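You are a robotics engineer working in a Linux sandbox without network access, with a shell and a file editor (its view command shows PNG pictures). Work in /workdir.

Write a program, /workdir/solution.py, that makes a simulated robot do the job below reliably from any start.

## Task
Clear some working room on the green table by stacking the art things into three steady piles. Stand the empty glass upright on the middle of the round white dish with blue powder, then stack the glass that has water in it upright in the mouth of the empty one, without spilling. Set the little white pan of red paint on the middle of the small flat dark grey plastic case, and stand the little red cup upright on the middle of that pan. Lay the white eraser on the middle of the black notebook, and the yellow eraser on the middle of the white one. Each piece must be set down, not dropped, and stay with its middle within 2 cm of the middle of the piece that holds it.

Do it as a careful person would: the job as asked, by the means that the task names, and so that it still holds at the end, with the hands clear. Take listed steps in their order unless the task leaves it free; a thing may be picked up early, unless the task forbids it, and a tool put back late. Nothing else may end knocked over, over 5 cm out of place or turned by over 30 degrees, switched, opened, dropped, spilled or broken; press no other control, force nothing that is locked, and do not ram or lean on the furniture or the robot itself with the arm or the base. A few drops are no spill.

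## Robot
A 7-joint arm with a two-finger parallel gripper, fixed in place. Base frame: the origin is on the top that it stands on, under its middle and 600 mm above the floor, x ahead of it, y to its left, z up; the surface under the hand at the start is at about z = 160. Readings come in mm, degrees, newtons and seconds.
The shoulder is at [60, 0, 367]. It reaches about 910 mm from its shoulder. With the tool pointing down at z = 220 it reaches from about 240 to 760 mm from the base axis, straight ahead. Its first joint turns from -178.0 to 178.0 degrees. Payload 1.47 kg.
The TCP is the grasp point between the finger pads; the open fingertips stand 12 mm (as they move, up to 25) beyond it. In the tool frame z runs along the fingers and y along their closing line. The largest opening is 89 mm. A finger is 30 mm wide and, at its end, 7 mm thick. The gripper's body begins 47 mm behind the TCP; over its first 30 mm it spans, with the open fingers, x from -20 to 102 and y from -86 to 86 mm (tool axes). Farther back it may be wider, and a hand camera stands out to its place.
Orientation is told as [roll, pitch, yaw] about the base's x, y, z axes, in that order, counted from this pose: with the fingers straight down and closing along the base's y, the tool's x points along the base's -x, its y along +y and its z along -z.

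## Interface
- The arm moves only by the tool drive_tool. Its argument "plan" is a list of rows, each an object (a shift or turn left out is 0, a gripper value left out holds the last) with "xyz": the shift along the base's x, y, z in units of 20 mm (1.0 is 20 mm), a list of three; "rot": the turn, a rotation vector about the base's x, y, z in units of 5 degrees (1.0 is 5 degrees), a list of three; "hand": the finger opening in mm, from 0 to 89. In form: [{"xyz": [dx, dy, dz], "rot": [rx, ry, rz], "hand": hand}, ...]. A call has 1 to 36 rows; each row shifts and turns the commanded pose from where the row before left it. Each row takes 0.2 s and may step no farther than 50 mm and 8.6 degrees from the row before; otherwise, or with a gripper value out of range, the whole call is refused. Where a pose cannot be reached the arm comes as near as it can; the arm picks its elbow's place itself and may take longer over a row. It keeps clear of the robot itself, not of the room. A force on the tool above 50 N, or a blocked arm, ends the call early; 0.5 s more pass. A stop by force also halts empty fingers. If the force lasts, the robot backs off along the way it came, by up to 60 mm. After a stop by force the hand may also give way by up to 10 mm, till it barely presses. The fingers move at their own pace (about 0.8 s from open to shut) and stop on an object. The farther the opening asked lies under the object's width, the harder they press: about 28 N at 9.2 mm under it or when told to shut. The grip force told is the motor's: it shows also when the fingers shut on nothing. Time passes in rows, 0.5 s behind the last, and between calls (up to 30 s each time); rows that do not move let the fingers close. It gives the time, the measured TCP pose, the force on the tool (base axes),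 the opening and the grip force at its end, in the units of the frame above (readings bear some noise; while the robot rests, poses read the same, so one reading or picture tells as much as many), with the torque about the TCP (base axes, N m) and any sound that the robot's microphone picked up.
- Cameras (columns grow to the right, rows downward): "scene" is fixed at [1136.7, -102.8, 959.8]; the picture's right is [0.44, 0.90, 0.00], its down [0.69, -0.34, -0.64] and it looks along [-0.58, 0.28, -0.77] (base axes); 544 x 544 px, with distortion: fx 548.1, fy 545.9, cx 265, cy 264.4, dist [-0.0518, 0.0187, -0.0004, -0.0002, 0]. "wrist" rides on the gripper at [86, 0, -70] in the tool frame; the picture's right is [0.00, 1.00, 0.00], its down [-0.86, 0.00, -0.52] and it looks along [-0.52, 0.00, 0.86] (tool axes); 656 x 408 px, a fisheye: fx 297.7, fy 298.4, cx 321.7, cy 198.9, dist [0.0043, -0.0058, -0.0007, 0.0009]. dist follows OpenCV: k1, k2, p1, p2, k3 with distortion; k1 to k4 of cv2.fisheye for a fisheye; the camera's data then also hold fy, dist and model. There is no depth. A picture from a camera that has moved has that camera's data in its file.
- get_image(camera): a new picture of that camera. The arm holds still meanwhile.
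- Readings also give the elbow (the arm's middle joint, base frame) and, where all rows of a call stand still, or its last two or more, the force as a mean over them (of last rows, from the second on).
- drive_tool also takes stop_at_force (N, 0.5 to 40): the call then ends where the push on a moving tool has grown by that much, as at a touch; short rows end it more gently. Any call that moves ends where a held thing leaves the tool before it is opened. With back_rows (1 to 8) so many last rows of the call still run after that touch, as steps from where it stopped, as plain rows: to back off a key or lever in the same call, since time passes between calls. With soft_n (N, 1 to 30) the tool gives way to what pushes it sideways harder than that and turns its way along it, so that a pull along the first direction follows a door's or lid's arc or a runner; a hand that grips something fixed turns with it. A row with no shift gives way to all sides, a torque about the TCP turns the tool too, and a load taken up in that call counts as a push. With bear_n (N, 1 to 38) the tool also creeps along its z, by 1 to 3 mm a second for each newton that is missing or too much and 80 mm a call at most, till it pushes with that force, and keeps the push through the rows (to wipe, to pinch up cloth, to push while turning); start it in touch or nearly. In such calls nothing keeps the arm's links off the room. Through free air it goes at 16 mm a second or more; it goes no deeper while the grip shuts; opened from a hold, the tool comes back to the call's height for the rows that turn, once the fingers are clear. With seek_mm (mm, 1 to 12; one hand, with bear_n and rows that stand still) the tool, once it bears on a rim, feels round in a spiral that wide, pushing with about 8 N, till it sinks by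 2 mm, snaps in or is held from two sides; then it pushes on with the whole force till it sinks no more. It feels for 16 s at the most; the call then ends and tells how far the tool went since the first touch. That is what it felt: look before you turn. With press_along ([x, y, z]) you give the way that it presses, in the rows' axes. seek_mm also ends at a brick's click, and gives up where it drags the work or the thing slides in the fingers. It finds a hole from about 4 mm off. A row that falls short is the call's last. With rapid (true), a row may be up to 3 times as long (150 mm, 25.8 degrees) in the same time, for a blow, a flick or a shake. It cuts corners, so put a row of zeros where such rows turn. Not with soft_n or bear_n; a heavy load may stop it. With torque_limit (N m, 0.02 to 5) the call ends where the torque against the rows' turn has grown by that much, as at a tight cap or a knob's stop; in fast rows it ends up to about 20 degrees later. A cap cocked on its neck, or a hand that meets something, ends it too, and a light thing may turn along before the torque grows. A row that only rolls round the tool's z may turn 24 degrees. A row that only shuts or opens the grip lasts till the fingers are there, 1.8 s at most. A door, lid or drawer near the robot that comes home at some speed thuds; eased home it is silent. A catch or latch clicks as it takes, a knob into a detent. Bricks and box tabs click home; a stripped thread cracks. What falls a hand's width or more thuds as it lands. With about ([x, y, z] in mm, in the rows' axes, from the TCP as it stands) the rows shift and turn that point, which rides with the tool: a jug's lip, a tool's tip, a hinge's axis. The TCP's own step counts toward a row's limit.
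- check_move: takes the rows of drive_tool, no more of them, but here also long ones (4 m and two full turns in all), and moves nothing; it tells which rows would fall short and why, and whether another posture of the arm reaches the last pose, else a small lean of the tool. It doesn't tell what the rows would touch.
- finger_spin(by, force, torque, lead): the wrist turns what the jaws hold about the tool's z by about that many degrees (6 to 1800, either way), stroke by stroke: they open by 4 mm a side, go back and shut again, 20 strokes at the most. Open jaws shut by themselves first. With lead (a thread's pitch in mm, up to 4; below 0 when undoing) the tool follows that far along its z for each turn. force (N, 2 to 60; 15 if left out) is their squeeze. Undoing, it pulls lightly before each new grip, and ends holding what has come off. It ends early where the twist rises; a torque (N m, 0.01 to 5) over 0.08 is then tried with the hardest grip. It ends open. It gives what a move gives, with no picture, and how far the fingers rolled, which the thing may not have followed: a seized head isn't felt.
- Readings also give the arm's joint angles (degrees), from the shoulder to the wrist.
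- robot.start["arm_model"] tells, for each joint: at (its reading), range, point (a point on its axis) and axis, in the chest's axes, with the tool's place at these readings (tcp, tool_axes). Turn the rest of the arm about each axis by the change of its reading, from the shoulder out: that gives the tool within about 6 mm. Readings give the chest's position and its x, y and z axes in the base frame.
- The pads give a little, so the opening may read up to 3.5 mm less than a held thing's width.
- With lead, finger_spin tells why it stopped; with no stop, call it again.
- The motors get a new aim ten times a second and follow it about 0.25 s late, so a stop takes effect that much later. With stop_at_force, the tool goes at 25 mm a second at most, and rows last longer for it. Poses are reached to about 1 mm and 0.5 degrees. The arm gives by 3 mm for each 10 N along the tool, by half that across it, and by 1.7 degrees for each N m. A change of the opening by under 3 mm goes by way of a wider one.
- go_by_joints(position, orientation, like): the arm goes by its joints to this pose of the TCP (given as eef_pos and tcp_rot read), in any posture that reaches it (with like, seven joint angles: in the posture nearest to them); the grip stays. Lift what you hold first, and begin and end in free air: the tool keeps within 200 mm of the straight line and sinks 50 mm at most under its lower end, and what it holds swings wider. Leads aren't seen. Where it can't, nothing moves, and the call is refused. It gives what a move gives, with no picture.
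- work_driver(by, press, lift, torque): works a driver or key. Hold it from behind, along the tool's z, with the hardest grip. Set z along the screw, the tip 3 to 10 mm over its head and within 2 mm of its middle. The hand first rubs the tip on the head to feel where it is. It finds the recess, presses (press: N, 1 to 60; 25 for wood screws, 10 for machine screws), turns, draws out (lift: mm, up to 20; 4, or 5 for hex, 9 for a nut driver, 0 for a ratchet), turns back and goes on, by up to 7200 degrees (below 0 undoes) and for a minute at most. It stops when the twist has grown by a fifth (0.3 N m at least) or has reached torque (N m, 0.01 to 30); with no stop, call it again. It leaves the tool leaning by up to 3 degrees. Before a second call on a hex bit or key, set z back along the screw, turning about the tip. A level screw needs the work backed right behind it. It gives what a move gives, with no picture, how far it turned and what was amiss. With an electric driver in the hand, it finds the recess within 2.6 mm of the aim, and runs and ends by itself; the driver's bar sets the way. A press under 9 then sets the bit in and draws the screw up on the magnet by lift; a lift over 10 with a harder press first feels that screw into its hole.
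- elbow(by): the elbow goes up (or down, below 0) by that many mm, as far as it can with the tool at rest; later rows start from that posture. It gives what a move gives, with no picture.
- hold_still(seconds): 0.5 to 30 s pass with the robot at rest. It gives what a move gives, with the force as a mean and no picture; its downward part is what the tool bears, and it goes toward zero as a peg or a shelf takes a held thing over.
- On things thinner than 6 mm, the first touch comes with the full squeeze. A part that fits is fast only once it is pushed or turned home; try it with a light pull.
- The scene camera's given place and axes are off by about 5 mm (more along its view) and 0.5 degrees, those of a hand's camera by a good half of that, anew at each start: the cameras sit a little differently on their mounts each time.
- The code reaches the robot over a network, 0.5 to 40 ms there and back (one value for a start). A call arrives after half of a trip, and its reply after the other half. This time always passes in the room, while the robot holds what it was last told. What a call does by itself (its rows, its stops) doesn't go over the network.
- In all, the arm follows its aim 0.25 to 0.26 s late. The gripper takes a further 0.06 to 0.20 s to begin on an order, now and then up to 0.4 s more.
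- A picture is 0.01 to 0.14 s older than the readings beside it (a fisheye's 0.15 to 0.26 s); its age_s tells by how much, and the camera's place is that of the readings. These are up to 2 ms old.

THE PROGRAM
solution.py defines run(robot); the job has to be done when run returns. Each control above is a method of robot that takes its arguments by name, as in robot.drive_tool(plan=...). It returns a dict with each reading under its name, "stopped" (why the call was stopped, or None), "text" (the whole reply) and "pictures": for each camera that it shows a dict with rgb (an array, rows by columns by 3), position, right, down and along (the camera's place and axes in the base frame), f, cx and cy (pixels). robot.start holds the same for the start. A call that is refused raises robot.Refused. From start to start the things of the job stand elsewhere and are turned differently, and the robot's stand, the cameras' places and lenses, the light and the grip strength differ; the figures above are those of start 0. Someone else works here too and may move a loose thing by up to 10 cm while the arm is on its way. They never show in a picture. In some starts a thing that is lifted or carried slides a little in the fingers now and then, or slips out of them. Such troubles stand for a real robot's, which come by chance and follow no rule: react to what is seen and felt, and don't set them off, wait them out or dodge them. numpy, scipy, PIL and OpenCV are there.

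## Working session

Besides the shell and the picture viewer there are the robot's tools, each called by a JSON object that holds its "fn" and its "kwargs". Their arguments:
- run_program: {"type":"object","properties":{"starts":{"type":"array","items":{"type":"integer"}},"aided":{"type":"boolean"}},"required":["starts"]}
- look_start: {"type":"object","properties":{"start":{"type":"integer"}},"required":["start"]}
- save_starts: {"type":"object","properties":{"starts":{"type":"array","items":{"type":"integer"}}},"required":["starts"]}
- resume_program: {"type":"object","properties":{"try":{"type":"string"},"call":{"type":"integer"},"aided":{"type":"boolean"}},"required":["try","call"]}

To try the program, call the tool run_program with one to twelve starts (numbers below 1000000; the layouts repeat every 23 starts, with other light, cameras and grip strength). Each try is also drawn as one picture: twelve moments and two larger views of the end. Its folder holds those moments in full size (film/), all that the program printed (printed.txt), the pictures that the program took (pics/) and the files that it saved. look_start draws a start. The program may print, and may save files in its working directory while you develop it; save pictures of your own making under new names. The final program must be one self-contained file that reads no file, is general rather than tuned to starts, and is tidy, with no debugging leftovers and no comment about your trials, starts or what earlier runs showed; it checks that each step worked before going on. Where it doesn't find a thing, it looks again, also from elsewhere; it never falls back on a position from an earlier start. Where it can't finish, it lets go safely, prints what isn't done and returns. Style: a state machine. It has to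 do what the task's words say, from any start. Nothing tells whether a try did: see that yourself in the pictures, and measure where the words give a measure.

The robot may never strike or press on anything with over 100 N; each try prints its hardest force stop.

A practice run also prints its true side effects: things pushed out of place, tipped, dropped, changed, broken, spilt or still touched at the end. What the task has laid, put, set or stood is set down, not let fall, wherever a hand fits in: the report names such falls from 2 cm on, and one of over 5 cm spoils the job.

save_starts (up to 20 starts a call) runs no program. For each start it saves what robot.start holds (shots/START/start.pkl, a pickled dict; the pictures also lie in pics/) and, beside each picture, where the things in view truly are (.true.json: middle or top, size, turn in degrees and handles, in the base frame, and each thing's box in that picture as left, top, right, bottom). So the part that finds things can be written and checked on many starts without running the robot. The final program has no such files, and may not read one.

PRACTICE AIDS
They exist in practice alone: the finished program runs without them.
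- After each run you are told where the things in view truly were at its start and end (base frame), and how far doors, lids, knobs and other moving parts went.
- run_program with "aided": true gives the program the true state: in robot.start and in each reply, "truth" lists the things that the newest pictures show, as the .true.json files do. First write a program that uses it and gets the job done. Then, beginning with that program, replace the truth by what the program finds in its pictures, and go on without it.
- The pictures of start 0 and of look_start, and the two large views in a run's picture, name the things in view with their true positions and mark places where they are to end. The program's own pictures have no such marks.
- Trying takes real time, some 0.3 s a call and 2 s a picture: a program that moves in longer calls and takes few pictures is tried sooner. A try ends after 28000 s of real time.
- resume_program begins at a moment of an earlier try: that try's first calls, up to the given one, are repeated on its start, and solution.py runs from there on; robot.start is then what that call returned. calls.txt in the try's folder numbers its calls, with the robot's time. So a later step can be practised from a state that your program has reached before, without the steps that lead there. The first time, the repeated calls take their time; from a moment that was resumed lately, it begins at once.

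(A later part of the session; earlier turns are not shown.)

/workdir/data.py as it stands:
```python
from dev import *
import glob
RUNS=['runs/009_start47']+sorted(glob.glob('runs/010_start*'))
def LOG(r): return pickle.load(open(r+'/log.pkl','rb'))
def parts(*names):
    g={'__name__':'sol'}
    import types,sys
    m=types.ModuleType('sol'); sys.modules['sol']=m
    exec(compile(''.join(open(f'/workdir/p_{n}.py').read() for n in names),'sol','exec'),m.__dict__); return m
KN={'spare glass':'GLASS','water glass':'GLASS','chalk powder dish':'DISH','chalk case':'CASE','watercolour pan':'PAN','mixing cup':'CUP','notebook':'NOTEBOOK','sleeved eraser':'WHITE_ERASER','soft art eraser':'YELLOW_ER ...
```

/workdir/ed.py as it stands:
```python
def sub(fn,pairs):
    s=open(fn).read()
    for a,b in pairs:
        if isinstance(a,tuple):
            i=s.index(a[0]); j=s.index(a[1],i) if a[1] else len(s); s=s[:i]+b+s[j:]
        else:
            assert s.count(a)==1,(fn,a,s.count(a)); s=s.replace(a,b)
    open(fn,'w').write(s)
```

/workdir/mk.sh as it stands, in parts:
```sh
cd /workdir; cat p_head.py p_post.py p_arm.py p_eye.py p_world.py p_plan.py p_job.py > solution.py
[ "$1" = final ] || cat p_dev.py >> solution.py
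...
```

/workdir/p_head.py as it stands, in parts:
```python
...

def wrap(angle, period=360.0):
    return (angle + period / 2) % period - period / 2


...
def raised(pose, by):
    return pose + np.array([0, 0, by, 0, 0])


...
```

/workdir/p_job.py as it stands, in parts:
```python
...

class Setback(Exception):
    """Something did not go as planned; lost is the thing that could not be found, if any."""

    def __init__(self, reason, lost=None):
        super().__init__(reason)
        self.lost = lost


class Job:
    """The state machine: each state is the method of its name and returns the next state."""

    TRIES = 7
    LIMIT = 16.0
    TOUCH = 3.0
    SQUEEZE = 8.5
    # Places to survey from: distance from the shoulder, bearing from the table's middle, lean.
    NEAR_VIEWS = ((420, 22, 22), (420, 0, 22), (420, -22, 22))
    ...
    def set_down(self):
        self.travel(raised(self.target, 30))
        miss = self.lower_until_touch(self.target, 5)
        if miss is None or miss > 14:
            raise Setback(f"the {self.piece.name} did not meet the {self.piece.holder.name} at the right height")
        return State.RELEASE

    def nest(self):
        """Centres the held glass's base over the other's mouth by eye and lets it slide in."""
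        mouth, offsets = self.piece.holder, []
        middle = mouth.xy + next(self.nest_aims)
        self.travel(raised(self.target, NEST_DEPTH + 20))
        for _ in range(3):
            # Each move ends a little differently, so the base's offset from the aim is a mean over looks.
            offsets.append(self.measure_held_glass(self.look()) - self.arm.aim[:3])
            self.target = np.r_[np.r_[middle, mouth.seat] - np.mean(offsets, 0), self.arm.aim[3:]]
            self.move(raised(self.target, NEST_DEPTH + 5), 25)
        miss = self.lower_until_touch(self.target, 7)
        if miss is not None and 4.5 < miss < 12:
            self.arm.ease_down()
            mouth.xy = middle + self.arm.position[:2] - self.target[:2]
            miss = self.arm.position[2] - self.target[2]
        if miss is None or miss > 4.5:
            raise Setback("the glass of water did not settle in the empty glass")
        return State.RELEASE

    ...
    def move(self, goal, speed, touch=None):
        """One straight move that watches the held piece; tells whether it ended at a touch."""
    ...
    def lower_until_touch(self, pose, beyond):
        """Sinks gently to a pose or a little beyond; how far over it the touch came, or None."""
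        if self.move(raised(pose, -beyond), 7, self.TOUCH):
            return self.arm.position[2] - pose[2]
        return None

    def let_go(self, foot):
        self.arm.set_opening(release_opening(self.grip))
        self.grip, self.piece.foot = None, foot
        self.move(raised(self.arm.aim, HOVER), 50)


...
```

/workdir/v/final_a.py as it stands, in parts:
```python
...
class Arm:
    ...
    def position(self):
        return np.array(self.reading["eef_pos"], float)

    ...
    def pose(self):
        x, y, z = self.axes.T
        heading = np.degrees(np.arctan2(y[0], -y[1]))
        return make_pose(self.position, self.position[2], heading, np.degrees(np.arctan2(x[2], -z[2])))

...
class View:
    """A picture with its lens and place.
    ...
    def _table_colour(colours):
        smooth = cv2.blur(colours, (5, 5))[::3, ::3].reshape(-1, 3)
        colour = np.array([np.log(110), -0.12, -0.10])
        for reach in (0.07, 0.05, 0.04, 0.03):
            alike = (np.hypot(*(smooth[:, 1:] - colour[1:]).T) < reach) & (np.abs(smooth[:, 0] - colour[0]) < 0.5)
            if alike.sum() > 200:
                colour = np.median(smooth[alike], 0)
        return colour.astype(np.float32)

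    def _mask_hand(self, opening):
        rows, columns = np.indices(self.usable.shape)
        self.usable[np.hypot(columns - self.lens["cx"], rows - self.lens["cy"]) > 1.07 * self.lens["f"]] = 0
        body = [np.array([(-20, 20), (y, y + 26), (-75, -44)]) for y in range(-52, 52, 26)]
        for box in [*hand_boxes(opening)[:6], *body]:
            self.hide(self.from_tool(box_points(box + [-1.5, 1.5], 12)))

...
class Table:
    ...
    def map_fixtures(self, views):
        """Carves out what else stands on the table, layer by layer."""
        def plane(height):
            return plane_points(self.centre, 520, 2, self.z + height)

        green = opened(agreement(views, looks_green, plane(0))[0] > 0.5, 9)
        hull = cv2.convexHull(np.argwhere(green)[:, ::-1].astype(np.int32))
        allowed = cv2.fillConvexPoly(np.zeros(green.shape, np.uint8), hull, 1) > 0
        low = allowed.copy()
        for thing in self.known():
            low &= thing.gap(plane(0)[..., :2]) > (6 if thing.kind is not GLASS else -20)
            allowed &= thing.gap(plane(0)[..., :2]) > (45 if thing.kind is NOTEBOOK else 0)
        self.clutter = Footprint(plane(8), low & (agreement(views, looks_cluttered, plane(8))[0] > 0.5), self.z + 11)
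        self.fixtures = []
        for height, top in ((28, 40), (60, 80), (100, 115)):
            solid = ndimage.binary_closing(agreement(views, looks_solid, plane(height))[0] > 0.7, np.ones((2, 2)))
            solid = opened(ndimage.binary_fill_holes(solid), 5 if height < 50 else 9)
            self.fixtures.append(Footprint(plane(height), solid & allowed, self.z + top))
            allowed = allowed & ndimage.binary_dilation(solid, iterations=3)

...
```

```bash
cd /workdir && cat > t.py <<'EOF'
from ed import sub
sub('p_eye.py',[(('        smooth = cv2.blur(colours, (5, 5))','    def _mask_hand'),'''        """The most common of the greenish colours, be the light warm or cool."""
        smooth = cv2.blur(colours, (5, 5))[::3, ::3].reshape(-1, 3)
        smooth = smooth[smooth[:, 0] > np.log(45)]
        _, redness, blueness = smooth.T
        greenish = np.exp(-((redness + blueness + 0.21) / 0.12) ** 2 - ((redness - blueness) / 0.3) ** 2)
        tints = np.arange(-0.4, 0.2, 0.01)
        counts = ndimage.gaussian_filter(np.histogram2d(redness, blueness, tints, weights=greenish)[0], 1.5)
        colour = np.r_[np.log(110), tints[list(np.unravel_index(counts.argmax(), counts.shape))]]
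        for tint_reach, light_reach in ((0.04, 1.0), (0.04, 0.5), (0.03, 0.5)):
            alike = np.hypot(*(smooth[:, 1:] - colour[1:]).T) < tint_reach
            alike &= np.abs(smooth[:, 0] - colour[0]) < light_reach
            if alike.sum() > 200:
                colour = np.median(smooth[alike], 0)
        return colour.astype(np.float32)

'''),
])
sub('p_world.py',[('''        hull = cv2.convexHull(np.argwhere(green)''','''        if not green.any():
            raise Setback("the green table is not to be seen")
        hull = cv2.convexHull(np.argwhere(green)''')])
s=open('p_job.py').read(); i=s.index('class Setback'); j=s.index('class Job'); cls=s[i:j]
open('p_job.py','w').write(s[:i]+s[j:])
sub('p_head.py',[('def wrap(',cls+'def wrap(')])
sub('p_job.py',[
('''        miss = self.lower_until_touch(self.target, 5)
        if miss is None or miss > 14:
''','''        if not -4.5 < self.lower_until_touch(self.target, 8) < 14:
'''),
('lower_until_touch(self.target, 7)','lower_until_touch(self.target, 8)'),
('if miss is not None and 4.5 < miss < 12:','if 4.5 < miss < 12:'),
('if miss is None or miss > 4.5:','if abs(miss) > 4.5:'),
(('        """Sinks gently to a pose','    def let_go'),'''        """Sinks gently to a pose or a little beyond; tells how far over the pose the hand came to rest."""
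        self.move(raised(pose, -beyond), 7, self.TOUCH)
        return self.arm.position[2] - pose[2]

'''),
])
EOF
python t.py && sh mk.sh && cat > t.py <<'EOF'
from data import *
import sys,importlib.util
np.set_printoptions(precision=3,suppress=True,linewidth=200)
S=parts('head','post','arm','eye','world','plan')
src=open('v/final_a.py').read(); O={'__name__':'sol'}; exec(src,O)
def cols(rgb):
    r,g,b=np.log(rgb.astype(np.float32)+4).transpose(2,0,1); return np.dstack([g,r-g,b-g])
rng=np.random.default_rng(0); n=0; W=[]; D=[]; X=[]
for r in sorted(glob.glob('runs/0[12]*_start*'))[int(sys.argv[1])::2]:
    try: L=LOG(r)
    except Exception: continue
    if len(L)<6: continue
    C=[cols(e[1]['rgb']) for e in L]; new=np.array([S.View._table_colour(c) for c in C]); old=np.array([O['View']._table_colour(c) for c in C])
    med=np.median(new,0); n+=len(L); W.append(np.abs(new-med).max(0)); d=np.abs(new-old).max(0); D.append(d)
    if W[-1][1:].max()>0.04 or d[1:].max()>0.01 or d[0]>0.05: print(r,'median',med,'spread',W[-1],'vs old',d,[(i,L[i][0]) for i in np.where(np.abs(new-old)[:,1:].max(1)>0.01)[0][:3]])
    for c,e in zip(C,new):
        w,t,l=rng.uniform(-0.13,0.13),rng.uniform(-0.04,0.04),rng.uniform(-0.4,0.4)
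        want=np.array([4.72+l,-0.1+w+t,-0.1-w+t]); sh=(want-med).astype(np.float32)
        X.append(np.abs(S.View._table_colour(c+sh)-sh-e))
X=np.array(X); print(n,'spread',np.max(W,0),'cast test',np.percentile(X,[99,100],axis=0),(X[:,1:].max(1)>0.02).sum())
EOF
(OMP_NUM_THREADS=1 python t.py 0 > o1.txt 2>&1 & OMP_NUM_THREADS=1 python t.py 1 > o2.txt 2>&1; wait); cat o1.txt o2.txt | cut -c1-230
```

```text
1341 solution.py
runs/010_start48 median [ 4.685 -0.104 -0.084] spread [0.152 0.054 0.024] vs old [0. 0. 0.] []
runs/017_start129 median [ 4.713 -0.14  -0.023] spread [0.146 0.006 0.004] vs old [0.159 0.024 0.079] [(np.int64(10), 'check'), (np.int64(24), 'carry'), (np.int64(25), 'check')]
949 spread [0.234 0.054 0.024] cast test [[0.001 0.    0.   ]
 [0.316 0.164 0.022]] 5
runs/020_start164 median [ 4.548 -0.015 -0.174] spread [0.125 0.005 0.003] vs old [0.28  0.133 0.134] [(np.int64(0), 'survey'), (np.int64(1), 'survey'), (np.int64(2), 'survey')]
831 spread [0.235 0.025 0.019] cast test [[0.002 0.    0.   ]
 [0.385 0.164 0.021]] 3
```

```bash
cd /workdir && cat > t.py <<'EOF'
from data import *
from scipy import ndimage
import sys
np.set_printoptions(precision=3,suppress=True,linewidth=200)
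S=parts('head','post','arm','eye','world','plan')
def cols(rgb):
    r,g,b=np.log(rgb.astype(np.float32)+4).transpose(2,0,1); return np.dstack([g,r-g,b-g])
tints=np.arange(-0.4,0.2,0.01)
def peak(sm,k,sg):
    sm=sm[sm[:,0]>np.log(45)]; l,r,b=sm.T
    w=np.exp(-((r+b+0.21)/sg)**2-((r-b)/0.3)**2-k*np.minimum(l-4.7,0)**2)
    c=ndimage.gaussian_filter(np.histogram2d(r,b,tints,weights=w)[0],1.5); return tints[list(np.unravel_index(c.argmax(),c.shape))]+0.005
V=[(0,0.12),(4,0.12),(0,0.10),(4,0.10)]; bad={v:{} for v in V}; n=0
casts=[(w,t,l) for w in(-0.11,0.11) for t in(-0.025,0.025) for l in(-0.3,0.3)]
for r in sorted(glob.glob('runs/01[3678]*_start*'))[int(sys.argv[1])::4]:
    L=LOG(r); C=[cols(e[1]['rgb']) for e in L]; med=np.median([S.View._table_colour(c) for c in C[:6]],0)
    for c in C:
        sm=cv2.blur(c,(5,5))[::4,::4].reshape(-1,3); n+=1
        for w,t,l in casts:
            want=np.array([4.72+l,-0.1+w+t,-0.1-w+t]); x=sm+(want-med)
            for v in V:
                if np.abs(peak(x,*v)-want[1:]).max()>0.035: bad[v][(w,t,l)]=bad[v].get((w,t,l),0)+1
print(n); [print(v,b) for v,b in bad.items()]
EOF
(OMP_NUM_THREADS=1 python t.py 0 > o1.txt 2>&1 & OMP_NUM_THREADS=1 python t.py 1 > o2.txt 2>&1; wait); cat o1.txt o2.txt | cut -c1-260
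```

```text
420
(0, 0.12) {(-0.11, -0.025, -0.3): 10, (-0.11, -0.025, 0.3): 13}
(4, 0.12) {(-0.11, -0.025, -0.3): 22, (-0.11, -0.025, 0.3): 11}
(0, 0.1) {(-0.11, -0.025, 0.3): 2}
(4, 0.1) {(-0.11, -0.025, -0.3): 9, (-0.11, -0.025, 0.3): 1}
341
(0, 0.12) {(-0.11, -0.025, -0.3): 7, (-0.11, -0.025, 0.3): 10}
(4, 0.12) {(-0.11, -0.025, -0.3): 17, (-0.11, -0.025, 0.3): 7}
(0, 0.1) {}
(4, 0.1) {(-0.11, -0.025, -0.3): 8}
```

```bash
cd /workdir && cat mk.sh && wc -l p_*.py && grep -n "0.12" p_eye.py && sed -n '/def _table_colour/,/^    def [a-z_]*(self/p' p_eye.py | head -60
```

```text
cd /workdir; cat p_head.py p_post.py p_arm.py p_eye.py p_world.py p_plan.py p_job.py > solution.py
[ "$1" = final ] || cat p_dev.py >> solution.py
python -c "import ast;ast.parse(open('solution.py').read())" && wc -l solution.py
   81 p_arm.py
   69 p_dev.py
   74 p_dev_inject.py
   69 p_dev_plain.py
  324 p_eye.py
   82 p_head.py
  391 p_job.py
  192 p_plan.py
   46 p_post.py
  156 p_world.py
 1484 total
71:        greenish = np.exp(-((redness + blueness + 0.21) / 0.12) ** 2 - ((redness - blueness) / 0.3) ** 2)
180:    return ramp(around - light, 0.06, 0.22) * ramp(around - light, 0.8, 0.6) * ramp(tint, 0.12, 0.07)
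    def _table_colour(colours):
        """The most common of the greenish colours, be the light warm or cool."""
        smooth = cv2.blur(colours, (5, 5))[::3, ::3].reshape(-1, 3)
        smooth = smooth[smooth[:, 0] > np.log(45)]
        _, redness, blueness = smooth.T
        greenish = np.exp(-((redness + blueness + 0.21) / 0.12) ** 2 - ((redness - blueness) / 0.3) ** 2)
        tints = np.arange(-0.4, 0.2, 0.01)
        counts = ndimage.gaussian_filter(np.histogram2d(redness, blueness, tints, weights=greenish)[0], 1.5)
        colour = np.r_[np.log(110), tints[list(np.unravel_index(counts.argmax(), counts.shape))]]
        for tint_reach, light_reach in ((0.04, 1.0), (0.04, 0.5), (0.03, 0.5)):
            alike = np.hypot(*(smooth[:, 1:] - colour[1:]).T) < tint_reach
            alike &= np.abs(smooth[:, 0] - colour[0]) < light_reach
            if alike.sum() > 200:
                colour = np.median(smooth[alike], 0)
        return colour.astype(np.float32)

    def _mask_hand(self, opening):
```

```bash
cd /workdir && sed -i 's|(redness + blueness + 0.21) / 0.12)|(redness + blueness + 0.21) / 0.1)|' p_eye.py && sh mk.sh && cat p_head.py p_post.py p_arm.py p_eye.py
```

```text
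1341 solution.py
"""Stacks the art things on the green table into three piles.

Lengths are in mm and angles in degrees, in the robot's base frame.  A pose of the hand is
(x, y, z, heading, lean): the camera stands out towards the heading, the fingers lean from
straight down towards it, and their closing line is always level.
"""
from dataclasses import dataclass
from enum import Enum, auto
from itertools import cycle, product

import cv2
import numpy as np
from scipy import ndimage
from scipy.optimize import least_squares
from scipy.spatial.transform import Rotation

SHOULDER = np.array([60.0, 0.0, 367.0])
UP = np.array([0.0, 0.0, 1.0])
TOOL_DOWN = np.diag([-1.0, 1.0, -1.0])
CAMERA_ON_TOOL = np.array([86.0, 0.0, -70.0])
CAMERA_AXES_ON_TOOL = np.array([[0, 1, 0], [-0.8563, 0, -0.5165], [-0.5165, 0, 0.8563]])
WIDE_OPEN = 89.0
NOMINAL_TABLE = 160.0
HOVER = 60.0
NEST_DEPTH = 19.0


class Setback(Exception):
    """Something did not go as planned; lost is the thing that could not be found, if any."""

    def __init__(self, reason, lost=None):
        super().__init__(reason)
        self.lost = lost


def wrap(angle, period=360.0):
    return (angle + period / 2) % period - period / 2


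def unit(angle):
    angle = np.radians(angle)
    return np.stack([np.cos(angle), np.sin(angle)], -1)


def distance(a, b):
    """Level distance between two places."""
    return float(np.linalg.norm(np.subtract(a[:2], b[:2])))


def bearing(xy):
    """Direction of a place as seen from the shoulder."""
    xy = np.asarray(xy)
    return np.degrees(np.arctan2(xy[..., 1] - SHOULDER[1], xy[..., 0] - SHOULDER[0]))


def tool_axes(pose):
    """Rotation matrices (tool to base) of one or many poses."""
    pose = np.asarray(pose, float)
    heading, lean = np.radians(pose[..., 3]), np.radians(pose[..., 4])
    ch, sh, cl, sl = np.cos(heading), np.sin(heading), np.cos(lean), np.sin(lean)
    x = np.stack([ch * cl, sh * cl, sl], -1)
    z = np.stack([ch * sl, sh * sl, -cl], -1)
    return np.stack([x, np.cross(z, x), z], -1)


def make_pose(xy, z, heading, lean):
    """A pose whose heading is counted within half a turn of the arm's own direction."""
    ahead = bearing(xy)
    return np.array([xy[0], xy[1], z, ahead + wrap(heading - ahead), lean], float)


def raised(pose, by):
    return pose + np.array([0, 0, by, 0, 0])


def shifted(pose, ahead, aside, up):
    return pose + np.r_[ahead * unit(pose[3]) + aside * unit(pose[3] + 90), up, 0, 0]


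def tip_depth(opening):
    """How far the fingertips stand beyond the TCP; they swing on 53.5 mm links."""
    return np.sqrt(53.5 ** 2 - (opening / 2 - 10) ** 2) - 28.5


class Posture:
    """Where the arm's links are at many poses, with the elbow up in the arm's plane."""

    UPPER_ARM, UPPER_BEND = np.hypot(293, 52.5), np.arctan2(52.5, 293)
    FOREARM, FORE_BEND = np.hypot(342.5, 77.5), np.arctan2(77.5, 342.5)
    WRIST_BACK, WRIST_ASIDE = 247.0, 76.0
    # With the upper arm upright and the wrist at this angle, joints 1, 3, 5 and 7 all aim at one point.
    SINGULAR_WRIST = -9.0

    def __init__(self, poses):
        axes, zeros = tool_axes(poses), np.zeros(len(poses))
        along = axes[:, :, 2]
        self.flange = poses[:, :3] - self.WRIST_BACK * along
        azimuth = bearing(self.flange)
        out = np.c_[unit(azimuth), zeros]
        offset = np.cross(np.cross(UP, out), along)
        offset /= np.linalg.norm(offset, axis=1)[:, None]
        self.hinge, self.wrist = np.cross(along, offset), self.flange + self.WRIST_ASIDE * offset
        span = np.linalg.norm(self.wrist - SHOULDER, axis=1)
        rise = np.arcsin((self.wrist[:, 2] - SHOULDER[2]) / span)
        upper = rise + self._corner(self.UPPER_ARM, span, self.FOREARM) + self.UPPER_BEND
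        fore = rise - self._corner(self.FOREARM, span, self.UPPER_ARM) - self.FORE_BEND
        self.forearm = out * np.cos(fore)[:, None] + UP * np.sin(fore)[:, None]
        self.in_reach = span < self.UPPER_ARM + self.FOREARM - 2.5
        self.joints = np.c_[azimuth, 90 - np.degrees(upper), zeros, np.degrees(upper - fore), zeros,
                            self._turn(self.forearm, along, self.hinge), self._turn(self.hinge, -axes[:, :, 1], along)]

    @staticmethod
    def _corner(a, b, opposite):
        return np.arccos(np.clip((a * a + b * b - opposite * opposite) / (2 * a * b), -1, 1))

    @staticmethod
    def _turn(a, b, axis):
        return np.degrees(np.arctan2((np.cross(a, b) * axis).sum(1), (a * b).sum(1)))

    @property
    def feasible(self):
        """In reach and inside the joints' limits."""
        return self.in_reach & (self.joints[:, 3] < 160) & (np.abs(self.joints[:, 6]) < 160)

    @property
    def shakiness(self):
        """By how many degrees the arm is inside the zone where it cannot hold still sideways."""
        return np.maximum(13 - np.hypot(self.joints[:, 1], self.joints[:, 5] - self.SINGULAR_WRIST), 0)


class Arm:
    """Drives the robot along poses and keeps track of the pose that it was last told."""

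    def __init__(self, robot):
        self.robot = robot
        self.reading = robot.start
        self.aim = None
        self.aim_axes = None

    @property
    def position(self):
        return np.array(self.reading["eef_pos"], float)

    @property
    def axes(self):
        return Rotation.from_euler("xyz", self.reading["tcp_rot"], degrees=True).as_matrix() @ TOOL_DOWN

    @property
    def opening(self):
        return self.reading["opening"]

    @property
    def pose(self):
        x, y, z = self.axes.T
        heading = np.degrees(np.arctan2(y[0], -y[1]))
        return make_pose(self.position, self.position[2], heading, np.degrees(np.arctan2(x[2], -z[2])))

    def adopt_reading(self):
        self.aim, self.aim_axes = self.pose, self.axes

    def unfold(self, pose):
        """Goes to a pose by the joints, into the posture with the elbow up."""
        orientation = Rotation.from_matrix(tool_axes(pose) @ TOOL_DOWN).as_euler("xyz", degrees=True)
        self.reading = self.robot.go_by_joints(position=pose[:3].tolist(), orientation=orientation.tolist(),
                                               like=Posture(pose[None]).joints[0].tolist())
        self.adopt_reading()

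    def move(self, goal, speed=150.0, touch=None):
        """Moves in a straight line, easing in and out; returns why it was stopped, or None."""
        start = self.aim.copy()
        change = goal - start
        seconds = max(np.linalg.norm(change[:3]) / min(speed, 150), np.hypot(*change[3:]) / min(0.2 * speed + 8, 26))
        count = int(np.ceil(seconds / 0.2)) + 1
        share = np.linspace(0, 1, count + 1)[1:]
        if touch is None:
            share = (1 - np.cos(np.pi * share)) / 2
        poses = start + share[:, None] * change
        for first in range(0, count, 35):
            stopped = self._drive(poses[first:first + 35], touch)
            if stopped:
                return stopped
        return None

    def _drive(self, poses, touch):
        rows, place, axes = [], self.aim[:3], self.aim_axes
        for pose in poses:
            turn = Rotation.from_matrix(tool_axes(pose) @ axes.T).as_rotvec(degrees=True)
            rows.append({"xyz": ((pose[:3] - place) / 20).tolist(), "rot": (turn / 5).tolist()})
            place, axes = pose[:3], tool_axes(pose)
        options = {} if touch is None else {"stop_at_force": touch}
        self.reading = self.robot.drive_tool(plan=rows + [{"xyz": [0, 0, 0]}], **options)
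        miss = self.position - place
        stopped = self.reading["stopped"] or ("fell short" if np.linalg.norm(miss) > 6 else None)
        if stopped:
            self.adopt_reading()
        else:
            # The readings scatter round the commanded pose, so only a part of the miss is believed.
            twist = Rotation.from_matrix(self.axes @ axes.T).as_rotvec()
            self.aim = poses[-1] + np.r_[0.25 * miss, 0, 0]
            self.aim_axes = Rotation.from_rotvec(0.25 * twist).as_matrix() @ axes
        return stopped

    def set_opening(self, opening):
        self.reading = self.robot.drive_tool(plan=[{"hand": float(np.clip(opening, 0, WIDE_OPEN))}])

    def ease_down(self):
        """Bears lightly straight down and feels round in a small spiral until the load sinks."""
        self.reading = self.robot.drive_tool(plan=[{"xyz": [0, 0, 0]}] * 3, bear_n=4, seek_mm=2, press_along=[0, 0, -1])
        self.adopt_reading()


def ramp(value, low, high):
    return np.clip((value - low) / (high - low), 0, 1)


def hand_boxes(opening):
    """The hand as boxes (x, y and z range in the tool's axes); the first six are the fingers."""
    gap, tip = opening / 2, tip_depth(opening)
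    knuckle = np.interp(opening, [0, 35, 60, 89], [52, 67, 77, 86])
    finger = [((-15, 15), (gap, gap + 8), (tip - 16, tip)),
              ((-15, 15), (gap, gap + 11), (tip - 46, tip - 16)),
              ((-18, 18), (gap + 4, knuckle), (-110, tip - 44))]
    mirrored = [(x, (-y[1], -y[0]), z) for x, y, z in finger]
    return np.array(finger + mirrored + [
        ((-24, 24), (-52, 52), (-75, -47)), ((-37, 37), (-52, 52), (-160, -75)),
        ((-57, -33), (-17, 17), (-122, -82)), ((74, 112), (-16, 16), (-102, -66)),
        ((37, 80), (-10, 10), (-135, -90))], float)


def box_points(box, step):
    """Points on the surface of a box."""
    lines = [np.linspace(low, high, int(np.ceil((high - low) / step)) + 1) for low, high in box]
    points = np.stack(np.meshgrid(*lines), -1).reshape(-1, 3)
    return points[((points == box[:, 0]) | (points == box[:, 1])).any(1)]


def plane_points(centre, half, step, z):
    line = np.arange(-round(half / step), round(half / step) + 1) * step
    x, y = np.meshgrid(centre[0] + line, centre[1] + line, indexing="ij")
    return np.dstack([x, y, np.full_like(x, z)])


def outline_gap(offsets, yaw, size, shape):
    """Distance of points from a box's or an oval's outline round the origin; below 0 inside it."""
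    along, across = np.abs(offsets @ unit(yaw)), np.abs(offsets @ unit(yaw + 90))
    length, width = size[0] / 2, size[1] / 2
    if shape == "box":
        return np.maximum(along - length, across - width)
    radius = np.hypot(along, across) + 1e-9
    return radius - radius / (np.hypot(along / length, across / width) + 1e-9)


class View:
    """A picture with its lens and place.

    Its colours are (brightness, redness, blueness), each a logarithm of a ratio to the table's
    own, which takes out the light and the colour cast.
    """

    def __init__(self, picture, opening=WIDE_OPEN, mount_error=np.zeros(3)):
        self.lens = {key: picture[key] for key in ("f", "fy", "cx", "cy", "dist", "model")}
        self.axes = np.array([picture["right"], picture["down"], picture["along"]], float)
        self.origin = np.array(picture["position"], float)
        red, green, blue = np.log(picture["rgb"].astype(np.float32) + 4).transpose(2, 0, 1)
        colours = np.dstack([green, red - green, blue - green])
        self.colours = colours - self._table_colour(colours)
        self.usable = np.ones(green.shape, np.uint8)
        if self.lens["model"] == "fisheye":
            self.tool_axes = self.axes.T @ CAMERA_AXES_ON_TOOL
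            self.tool_place = self.origin - self.tool_axes @ CAMERA_ON_TOOL
            self.origin = self.origin + self.tool_axes @ mount_error
            self._mask_hand(opening)

    @staticmethod
    def _table_colour(colours):
        """The most common of the greenish colours, be the light warm or cool."""
        smooth = cv2.blur(colours, (5, 5))[::3, ::3].reshape(-1, 3)
        smooth = smooth[smooth[:, 0] > np.log(45)]
        _, redness, blueness = smooth.T
        greenish = np.exp(-((redness + blueness + 0.21) / 0.1) ** 2 - ((redness - blueness) / 0.3) ** 2)
        tints = np.arange(-0.4, 0.2, 0.01)
        counts = ndimage.gaussian_filter(np.histogram2d(redness, blueness, tints, weights=greenish)[0], 1.5)
        colour = np.r_[np.log(110), tints[list(np.unravel_index(counts.argmax(), counts.shape))]]
        for tint_reach, light_reach in ((0.04, 1.0), (0.04, 0.5), (0.03, 0.5)):
            alike = np.hypot(*(smooth[:, 1:] - colour[1:]).T) < tint_reach
            alike &= np.abs(smooth[:, 0] - colour[0]) < light_reach
            if alike.sum() > 200:
                colour = np.median(smooth[alike], 0)
        return colour.astype(np.float32)

    def _mask_hand(self, opening):
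        rows, columns = np.indices(self.usable.shape)
        self.usable[np.hypot(columns - self.lens["cx"], rows - self.lens["cy"]) > 1.07 * self.lens["f"]] = 0
        body = [np.array([(-20, 20), (y, y + 26), (-75, -44)]) for y in range(-52, 52, 26)]
        for box in [*hand_boxes(opening)[:6], *body]:
            self.hide(self.from_tool(box_points(box + [-1.5, 1.5], 12)))

    def hide(self, points):
        """Marks what lies behind a convex thing as unseen."""
        cv2.fillConvexPoly(self.usable, cv2.convexHull(self.project(points).round().astype(np.int32)), 0)

    def from_tool(self, points):
        return self.tool_place + points @ self.tool_axes.T

    def on_level(self, point, z):
        """Where the line of sight through a point crosses a height."""
        return (self.origin + (point - self.origin) * (z - self.origin[2]) / (point[2] - self.origin[2]))[:2]

    def project(self, points):
        x, y, z = np.moveaxis((points - self.origin) @ self.axes.T, -1, 0)
        k = self.lens["dist"]
        if self.lens["model"] == "fisheye":
            aside = np.hypot(x, y) + 1e-9
            angle = np.arctan2(aside, z)
            scale = np.minimum(angle, 1.5) * np.polyval([*k[3::-1], 1], np.minimum(angle, 1.5) ** 2) / aside
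            u, v = x * scale, y * scale
        else:
            x, y = x / np.maximum(z, 1), y / np.maximum(z, 1)
            square = np.minimum(x * x + y * y, 1)
            scale = np.polyval([k[4], k[1], k[0], 1], square)
            u = x * scale + 2 * k[2] * x * y + k[3] * (square + 2 * x * x)
            v = y * scale + 2 * k[3] * x * y + k[2] * (square + 2 * y * y)
        return np.stack([self.lens["f"] * u + self.lens["cx"], self.lens["fy"] * v + self.lens["cy"]], -1)

    def sample(self, points):
        """Colours at a grid of points, and how well each is seen (0 to 1)."""
        pixels = self.project(points).astype(np.float32)
        colours = cv2.remap(self.colours, pixels, None, cv2.INTER_LINEAR, borderMode=cv2.BORDER_REPLICATE)
        ray = points - self.origin
        slant = np.hypot(ray[..., 0], ray[..., 1]) / np.abs(ray[..., 2])
        seen = cv2.remap(self.usable, pixels, None, cv2.INTER_NEAREST) * ramp(slant, 1.8, 1.0)
        return colours, seen.astype(np.float32)


def find_mount_error(pictures):
    """How far the hand's camera sits from its given place, from where the open fingers show."""
    edges = [((-13.7, 44.5, -20), (-13.7, 44.5, 6), (-2, 0, 0)), ((-10, 44.5, 9.8), (10, 44.5, 9.8), (0, 0, 1.5)),
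             ((14.6, 48, 11.3), (14.6, 52, 11.3), (0, 0, 1)), ((14.6, 52.8, -3), (14.6, 52.8, 9), (0, 0.7, 0)),
             ((14.6, 53.8, -20), (14.6, 53.8, -7), (0, 0.7, 0))]
    pairs = np.concatenate([np.linspace(first, last, 8)[:, None] + np.outer([1, -1], outward)
                            for first, last, outward in edges])
    pairs = np.concatenate([pairs, pairs * [1, -1, 1]])
    views = [View(picture) for picture in pictures]
    light = np.mean([np.minimum(view.colours[..., 0], 0) for view in views], 0)
    error = np.zeros(3)
    for reach in ((6, 6, 14), (1, 1, 2.5)):
        shifts = np.stack(np.meshgrid(*[np.linspace(-r, r, 15) for r in reach]), -1).reshape(-1, 3)
        trials = error + shifts @ CAMERA_AXES_ON_TOOL
        pixels = views[0].project(views[0].from_tool(pairs - trials[:, None, None]))
        values = ndimage.map_coordinates(light, [pixels[..., 1], pixels[..., 0]], order=1)
        error = trials[(values[..., 0] - values[..., 1]).mean(1).argmax()]
    return error


def looks_green(light, redness, blueness, step):
    return ramp(cv2.blur(np.hypot(redness, blueness), (3, 3)), 0.1, 0.06) * ramp(np.abs(light + 0.1), 0.7, 0.5)


def looks_blue(light, redness, blueness, step):
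    return ramp(blueness - redness, 0.3, 0.45) * ramp(light, -0.5, -0.3)


def looks_bright_red(light, redness, blueness, step):
    return ramp(redness, 0.4, 0.7) * ramp(light, -1.6, -1.2) * ramp(blueness, -0.35, -0.2)


def looks_deep_red(light, redness, blueness, step):
    return ramp(redness, 0.5, 0.8) * (0.4 + 0.6 * ramp(light, -0.8, -1.2))


def looks_yellow(light, redness, blueness, step):
    return ramp(blueness, -0.35, -0.6) * ramp(redness + blueness, 0.5, 0.1) * ramp(light, -0.9, -0.6)


def looks_white(light, redness, blueness, step):
    paper = ramp(light, 0.1, 0.35) * ramp(redness, 0.03, 0.08) * ramp(redness, 0.32, 0.24)
    return cv2.morphologyEx(paper, cv2.MORPH_CLOSE, np.ones((int(3 / step) * 2 + 1,) * 2))


def looks_black(light, redness, blueness, step):
    return ramp(redness, 0.06, 0.11) * ramp(redness, 0.32, 0.24) * ramp(light, 0.4, 0.2) * ramp(light, -1.5, -1.1)


def looks_smoky(light, redness, blueness, step):
    """A little darker than the table round it, and hardly of another colour."""
    levels = np.clip(100 * light + 128, 0, 255).astype(np.uint8)
    around = (cv2.medianBlur(levels, int(45 / step) * 2 + 1).astype(np.float32) - 128) / 100
    tint = cv2.blur(np.hypot(redness - 0.05, blueness), (3, 3))
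    return ramp(around - light, 0.06, 0.22) * ramp(around - light, 0.8, 0.6) * ramp(tint, 0.12, 0.07)


def looks_solid(light, redness, blueness, step):
    """Dark or teal, as the sharpener, its plug and the toolbox are."""
    teal = ramp(blueness - redness, 0.07, 0.13) * ramp(blueness - redness, 0.5, 0.4) * ramp(light, 0.3, 0.1)
    return np.maximum(teal, ramp(light, -0.55, -0.75) * ramp(redness, 0.5, 0.3))


def looks_cluttered(light, redness, blueness, step):
    return np.maximum(ramp(light, 0.2, 0.35) * ramp(redness, 0.04, 0.08), looks_solid(light, redness, blueness, step))


def looks_like_a_line(light, redness, blueness, step):
    """Thin and darker than what lies on both sides of it."""
    reach = cv2.getStructuringElement(cv2.MORPH_ELLIPSE, (int(round(3 / step)) * 2 + 1,) * 2)
    return ramp(cv2.morphologyEx(light, cv2.MORPH_BLACKHAT, reach), 0.05, 0.3)


@dataclass(frozen=True)
class Kind:
    """A thing's size, and the look and outline that it shows from above at a level over its foot."""
    size: tuple
    looks: object
    outline: tuple
    level: float
    enough: float
    shape: str = "box"

    def vote(self, *colours):
        """1 for the thing's look, -1 for bare table, and less against it for anything else."""
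        alike = self.looks(*colours)
        return alike - (1 - alike) * (1 if self.shape == "ring" else 0.4 + 0.6 * looks_green(*colours))

    def template(self, yaw, step):
        """Weights that add up to 1 on the thing's outline and to -1 on a band round it."""
        band = max(5, 0.06 * self.outline[1])
        grid = plane_points((0, 0), np.hypot(*self.outline) / 2 + band + 3, step, 0)[..., :2]
        outside = outline_gap(grid + 0.01, yaw, self.outline, self.shape)
        if self.shape == "ring":
            outside = np.abs(outside) - 1.5
        soft = max(step, 1.0)
        inner = ramp(outside, soft, -soft)
        outer = (1 - inner) * ramp(outside, band + soft, band - soft)
        inner = inner * (1 + ramp(outside, -2 * band, -band))
        return (inner / inner.sum() - outer / outer.sum()).astype(np.float32)


RIM_RADIUS, WATER_RADIUS, WATER_DEPTH, WATER_TINT = 38.2, 35.1, 45.0, 0.016
GLASS = Kind((78.5, 78.5, 92), looks_like_a_line, (76.4, 76.4), 92, 0.17, "ring")
DISH = Kind((100, 100, 9), looks_blue, (78, 78), 8, 0.38, "oval")
CASE = Kind((54, 33, 12), looks_smoky, (54, 34), 6, 0.52)
PAN = Kind((44, 32, 11), looks_bright_red, (39, 27), 10, 0.46)
CUP = Kind((50, 39, 21), looks_deep_red, (48, 40), 17, 0.5, "oval")
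NOTEBOOK = Kind((210, 155, 13), looks_black, (210, 153), 10, 0.52)
WHITE_ERASER = Kind((60, 24, 12), looks_white, (60, 25), 9, 0.54)
YELLOW_ERASER = Kind((45, 22, 11), looks_yellow, (45, 22), 8, 0.5)


@dataclass
class Sighting:
    xy: np.ndarray
    yaw: float
    score: float


def agreement(views, look, points):
    """The share of the views that show a look at each point, and how well the point is seen at all."""
    step = points[1, 0, 0] - points[0, 0, 0]
    total = weight = np.zeros(points.shape[:2], np.float32)
    for view in views:
        colours, seen = view.sample(points)
        total = total + seen * look(*np.ascontiguousarray(colours.transpose(2, 0, 1)), step)
        weight = weight + seen
    return (total / np.maximum(weight, 0.5)).astype(np.float32), np.minimum(2 * weight, 1)


def match(views, kind, foot, centre, reach, step, yaws, count=1):
    """The places near the centre where the kind's template fits best."""
    points = plane_points(centre, reach + np.hypot(*kind.outline) / 2 + 30, step, foot + kind.level)
    votes, seen = agreement(views, kind.vote, points)
    scores = np.stack([cv2.filter2D(votes, -1, kind.template(yaw, step)) for yaw in yaws]) / 2
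    best = np.where(np.linalg.norm(points[..., :2] - centre, axis=-1) <= reach, scores.max(0), -1)
    found = []
    for _ in range(count):
        i, j = np.unravel_index(best.argmax(), best.shape)
        yaw = yaws[scores[:, i, j].argmax()]
        in_sight = cv2.filter2D(seen, -1, np.abs(kind.template(yaw, step)))[i, j] / 2
        found.append(Sighting(points[i, j, :2].copy(), yaw, best[i, j] / max(in_sight, 0.65)))
        best[np.linalg.norm(points[..., :2] - points[i, j, :2], axis=-1) < kind.size[1]] = -1
    return found


def search(views, kind, foot, centre, reach, count=1):
    """Sightings of a kind that stands at the height foot, the best first."""
    is_round = kind.outline[0] == kind.outline[1]
    large = kind.size[0] > 150
    turn = 5.0 if large else 15.0
    rough = match(views, kind, foot, centre, reach, 4.0 if large else 1.5,
                  [0.0] if is_round else np.arange(0, 180, turn), count + 1)
    fine = [match(views, kind, foot, one.xy, 6 if large else 3, 1.0 if large else 0.5,
                  [0.0] if is_round else one.yaw + turn * np.linspace(-0.8, 0.8, 9))[0] for one in rough]
    return sorted((one for one in fine if one.score >= kind.enough), key=lambda one: -one.score)[:count]


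def dark_line(colours):
    return ndimage.gaussian_filter1d(np.minimum(colours[..., 0], 0.1), 11, axis=1, order=2)


def water_edge(colours):
    return -ndimage.gaussian_filter1d(colours[..., 2] - colours[..., 1], 7, axis=1, order=1)


def fit_circle(view, centre, radius, response, reach):
    """Fits a level circle to where the response peaks along its spokes; None if too few agree."""
    spokes, centre = unit(np.arange(0, 360, 3)), np.array(centre, float)
    basis = np.c_[spokes, np.ones(len(spokes))]
    for reach in (reach, 2.0):
        radii = radius + np.arange(-reach - 4, reach + 4, 0.1)
        colours, _ = view.sample(centre + np.pad(spokes[:, None] * radii[:, None], [(0, 0), (0, 0), (0, 1)]))
        strength = ndimage.uniform_filter1d(response(colours)[:, 40:-40], 3, axis=0, mode="wrap")
        peaks = radii[40 + strength.argmax(1)]
        used = strength.max(1) >= 0.5 * np.median(strength.max(1))
        fit = np.array([0, 0, np.median(peaks[used])])
        for scale in (1.5, 0.3):
            fit = least_squares(lambda x: (basis @ x - peaks)[used], fit, loss="cauchy", f_scale=scale).x
        centre[:2] += fit[:2]
        radius = fit[2]
    agreeing = used & (np.abs(basis @ fit - peaks) < 0.5)
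    return (centre, radius) if agreeing.mean() > 0.4 else None


def measure_rim(view, centre):
    """The middle of a glass's rim in space; its distance follows from how large it shows."""
    circle = fit_circle(view, centre, RIM_RADIUS, dark_line, 5)
    return None if circle is None else view.origin + (circle[0] - view.origin) * RIM_RADIUS / circle[1]


def wateriness(view, xy, foot):
    """How much bluer a glass shows, from above, just inside the water's edge than outside it."""
    radii = WATER_RADIUS + np.r_[-4:-1:0.5, 1.5:4.5:0.5]
    ring = unit(np.arange(0, 360, 3))[:, None] * radii[:, None] + xy
    colours, _ = view.sample(np.dstack([ring, np.full(ring.shape[:2], foot + WATER_DEPTH)]))
    tint = colours[..., 2] - colours[..., 1]
    return np.median(tint[:, :6].mean(1) - tint[:, 6:].mean(1))
```

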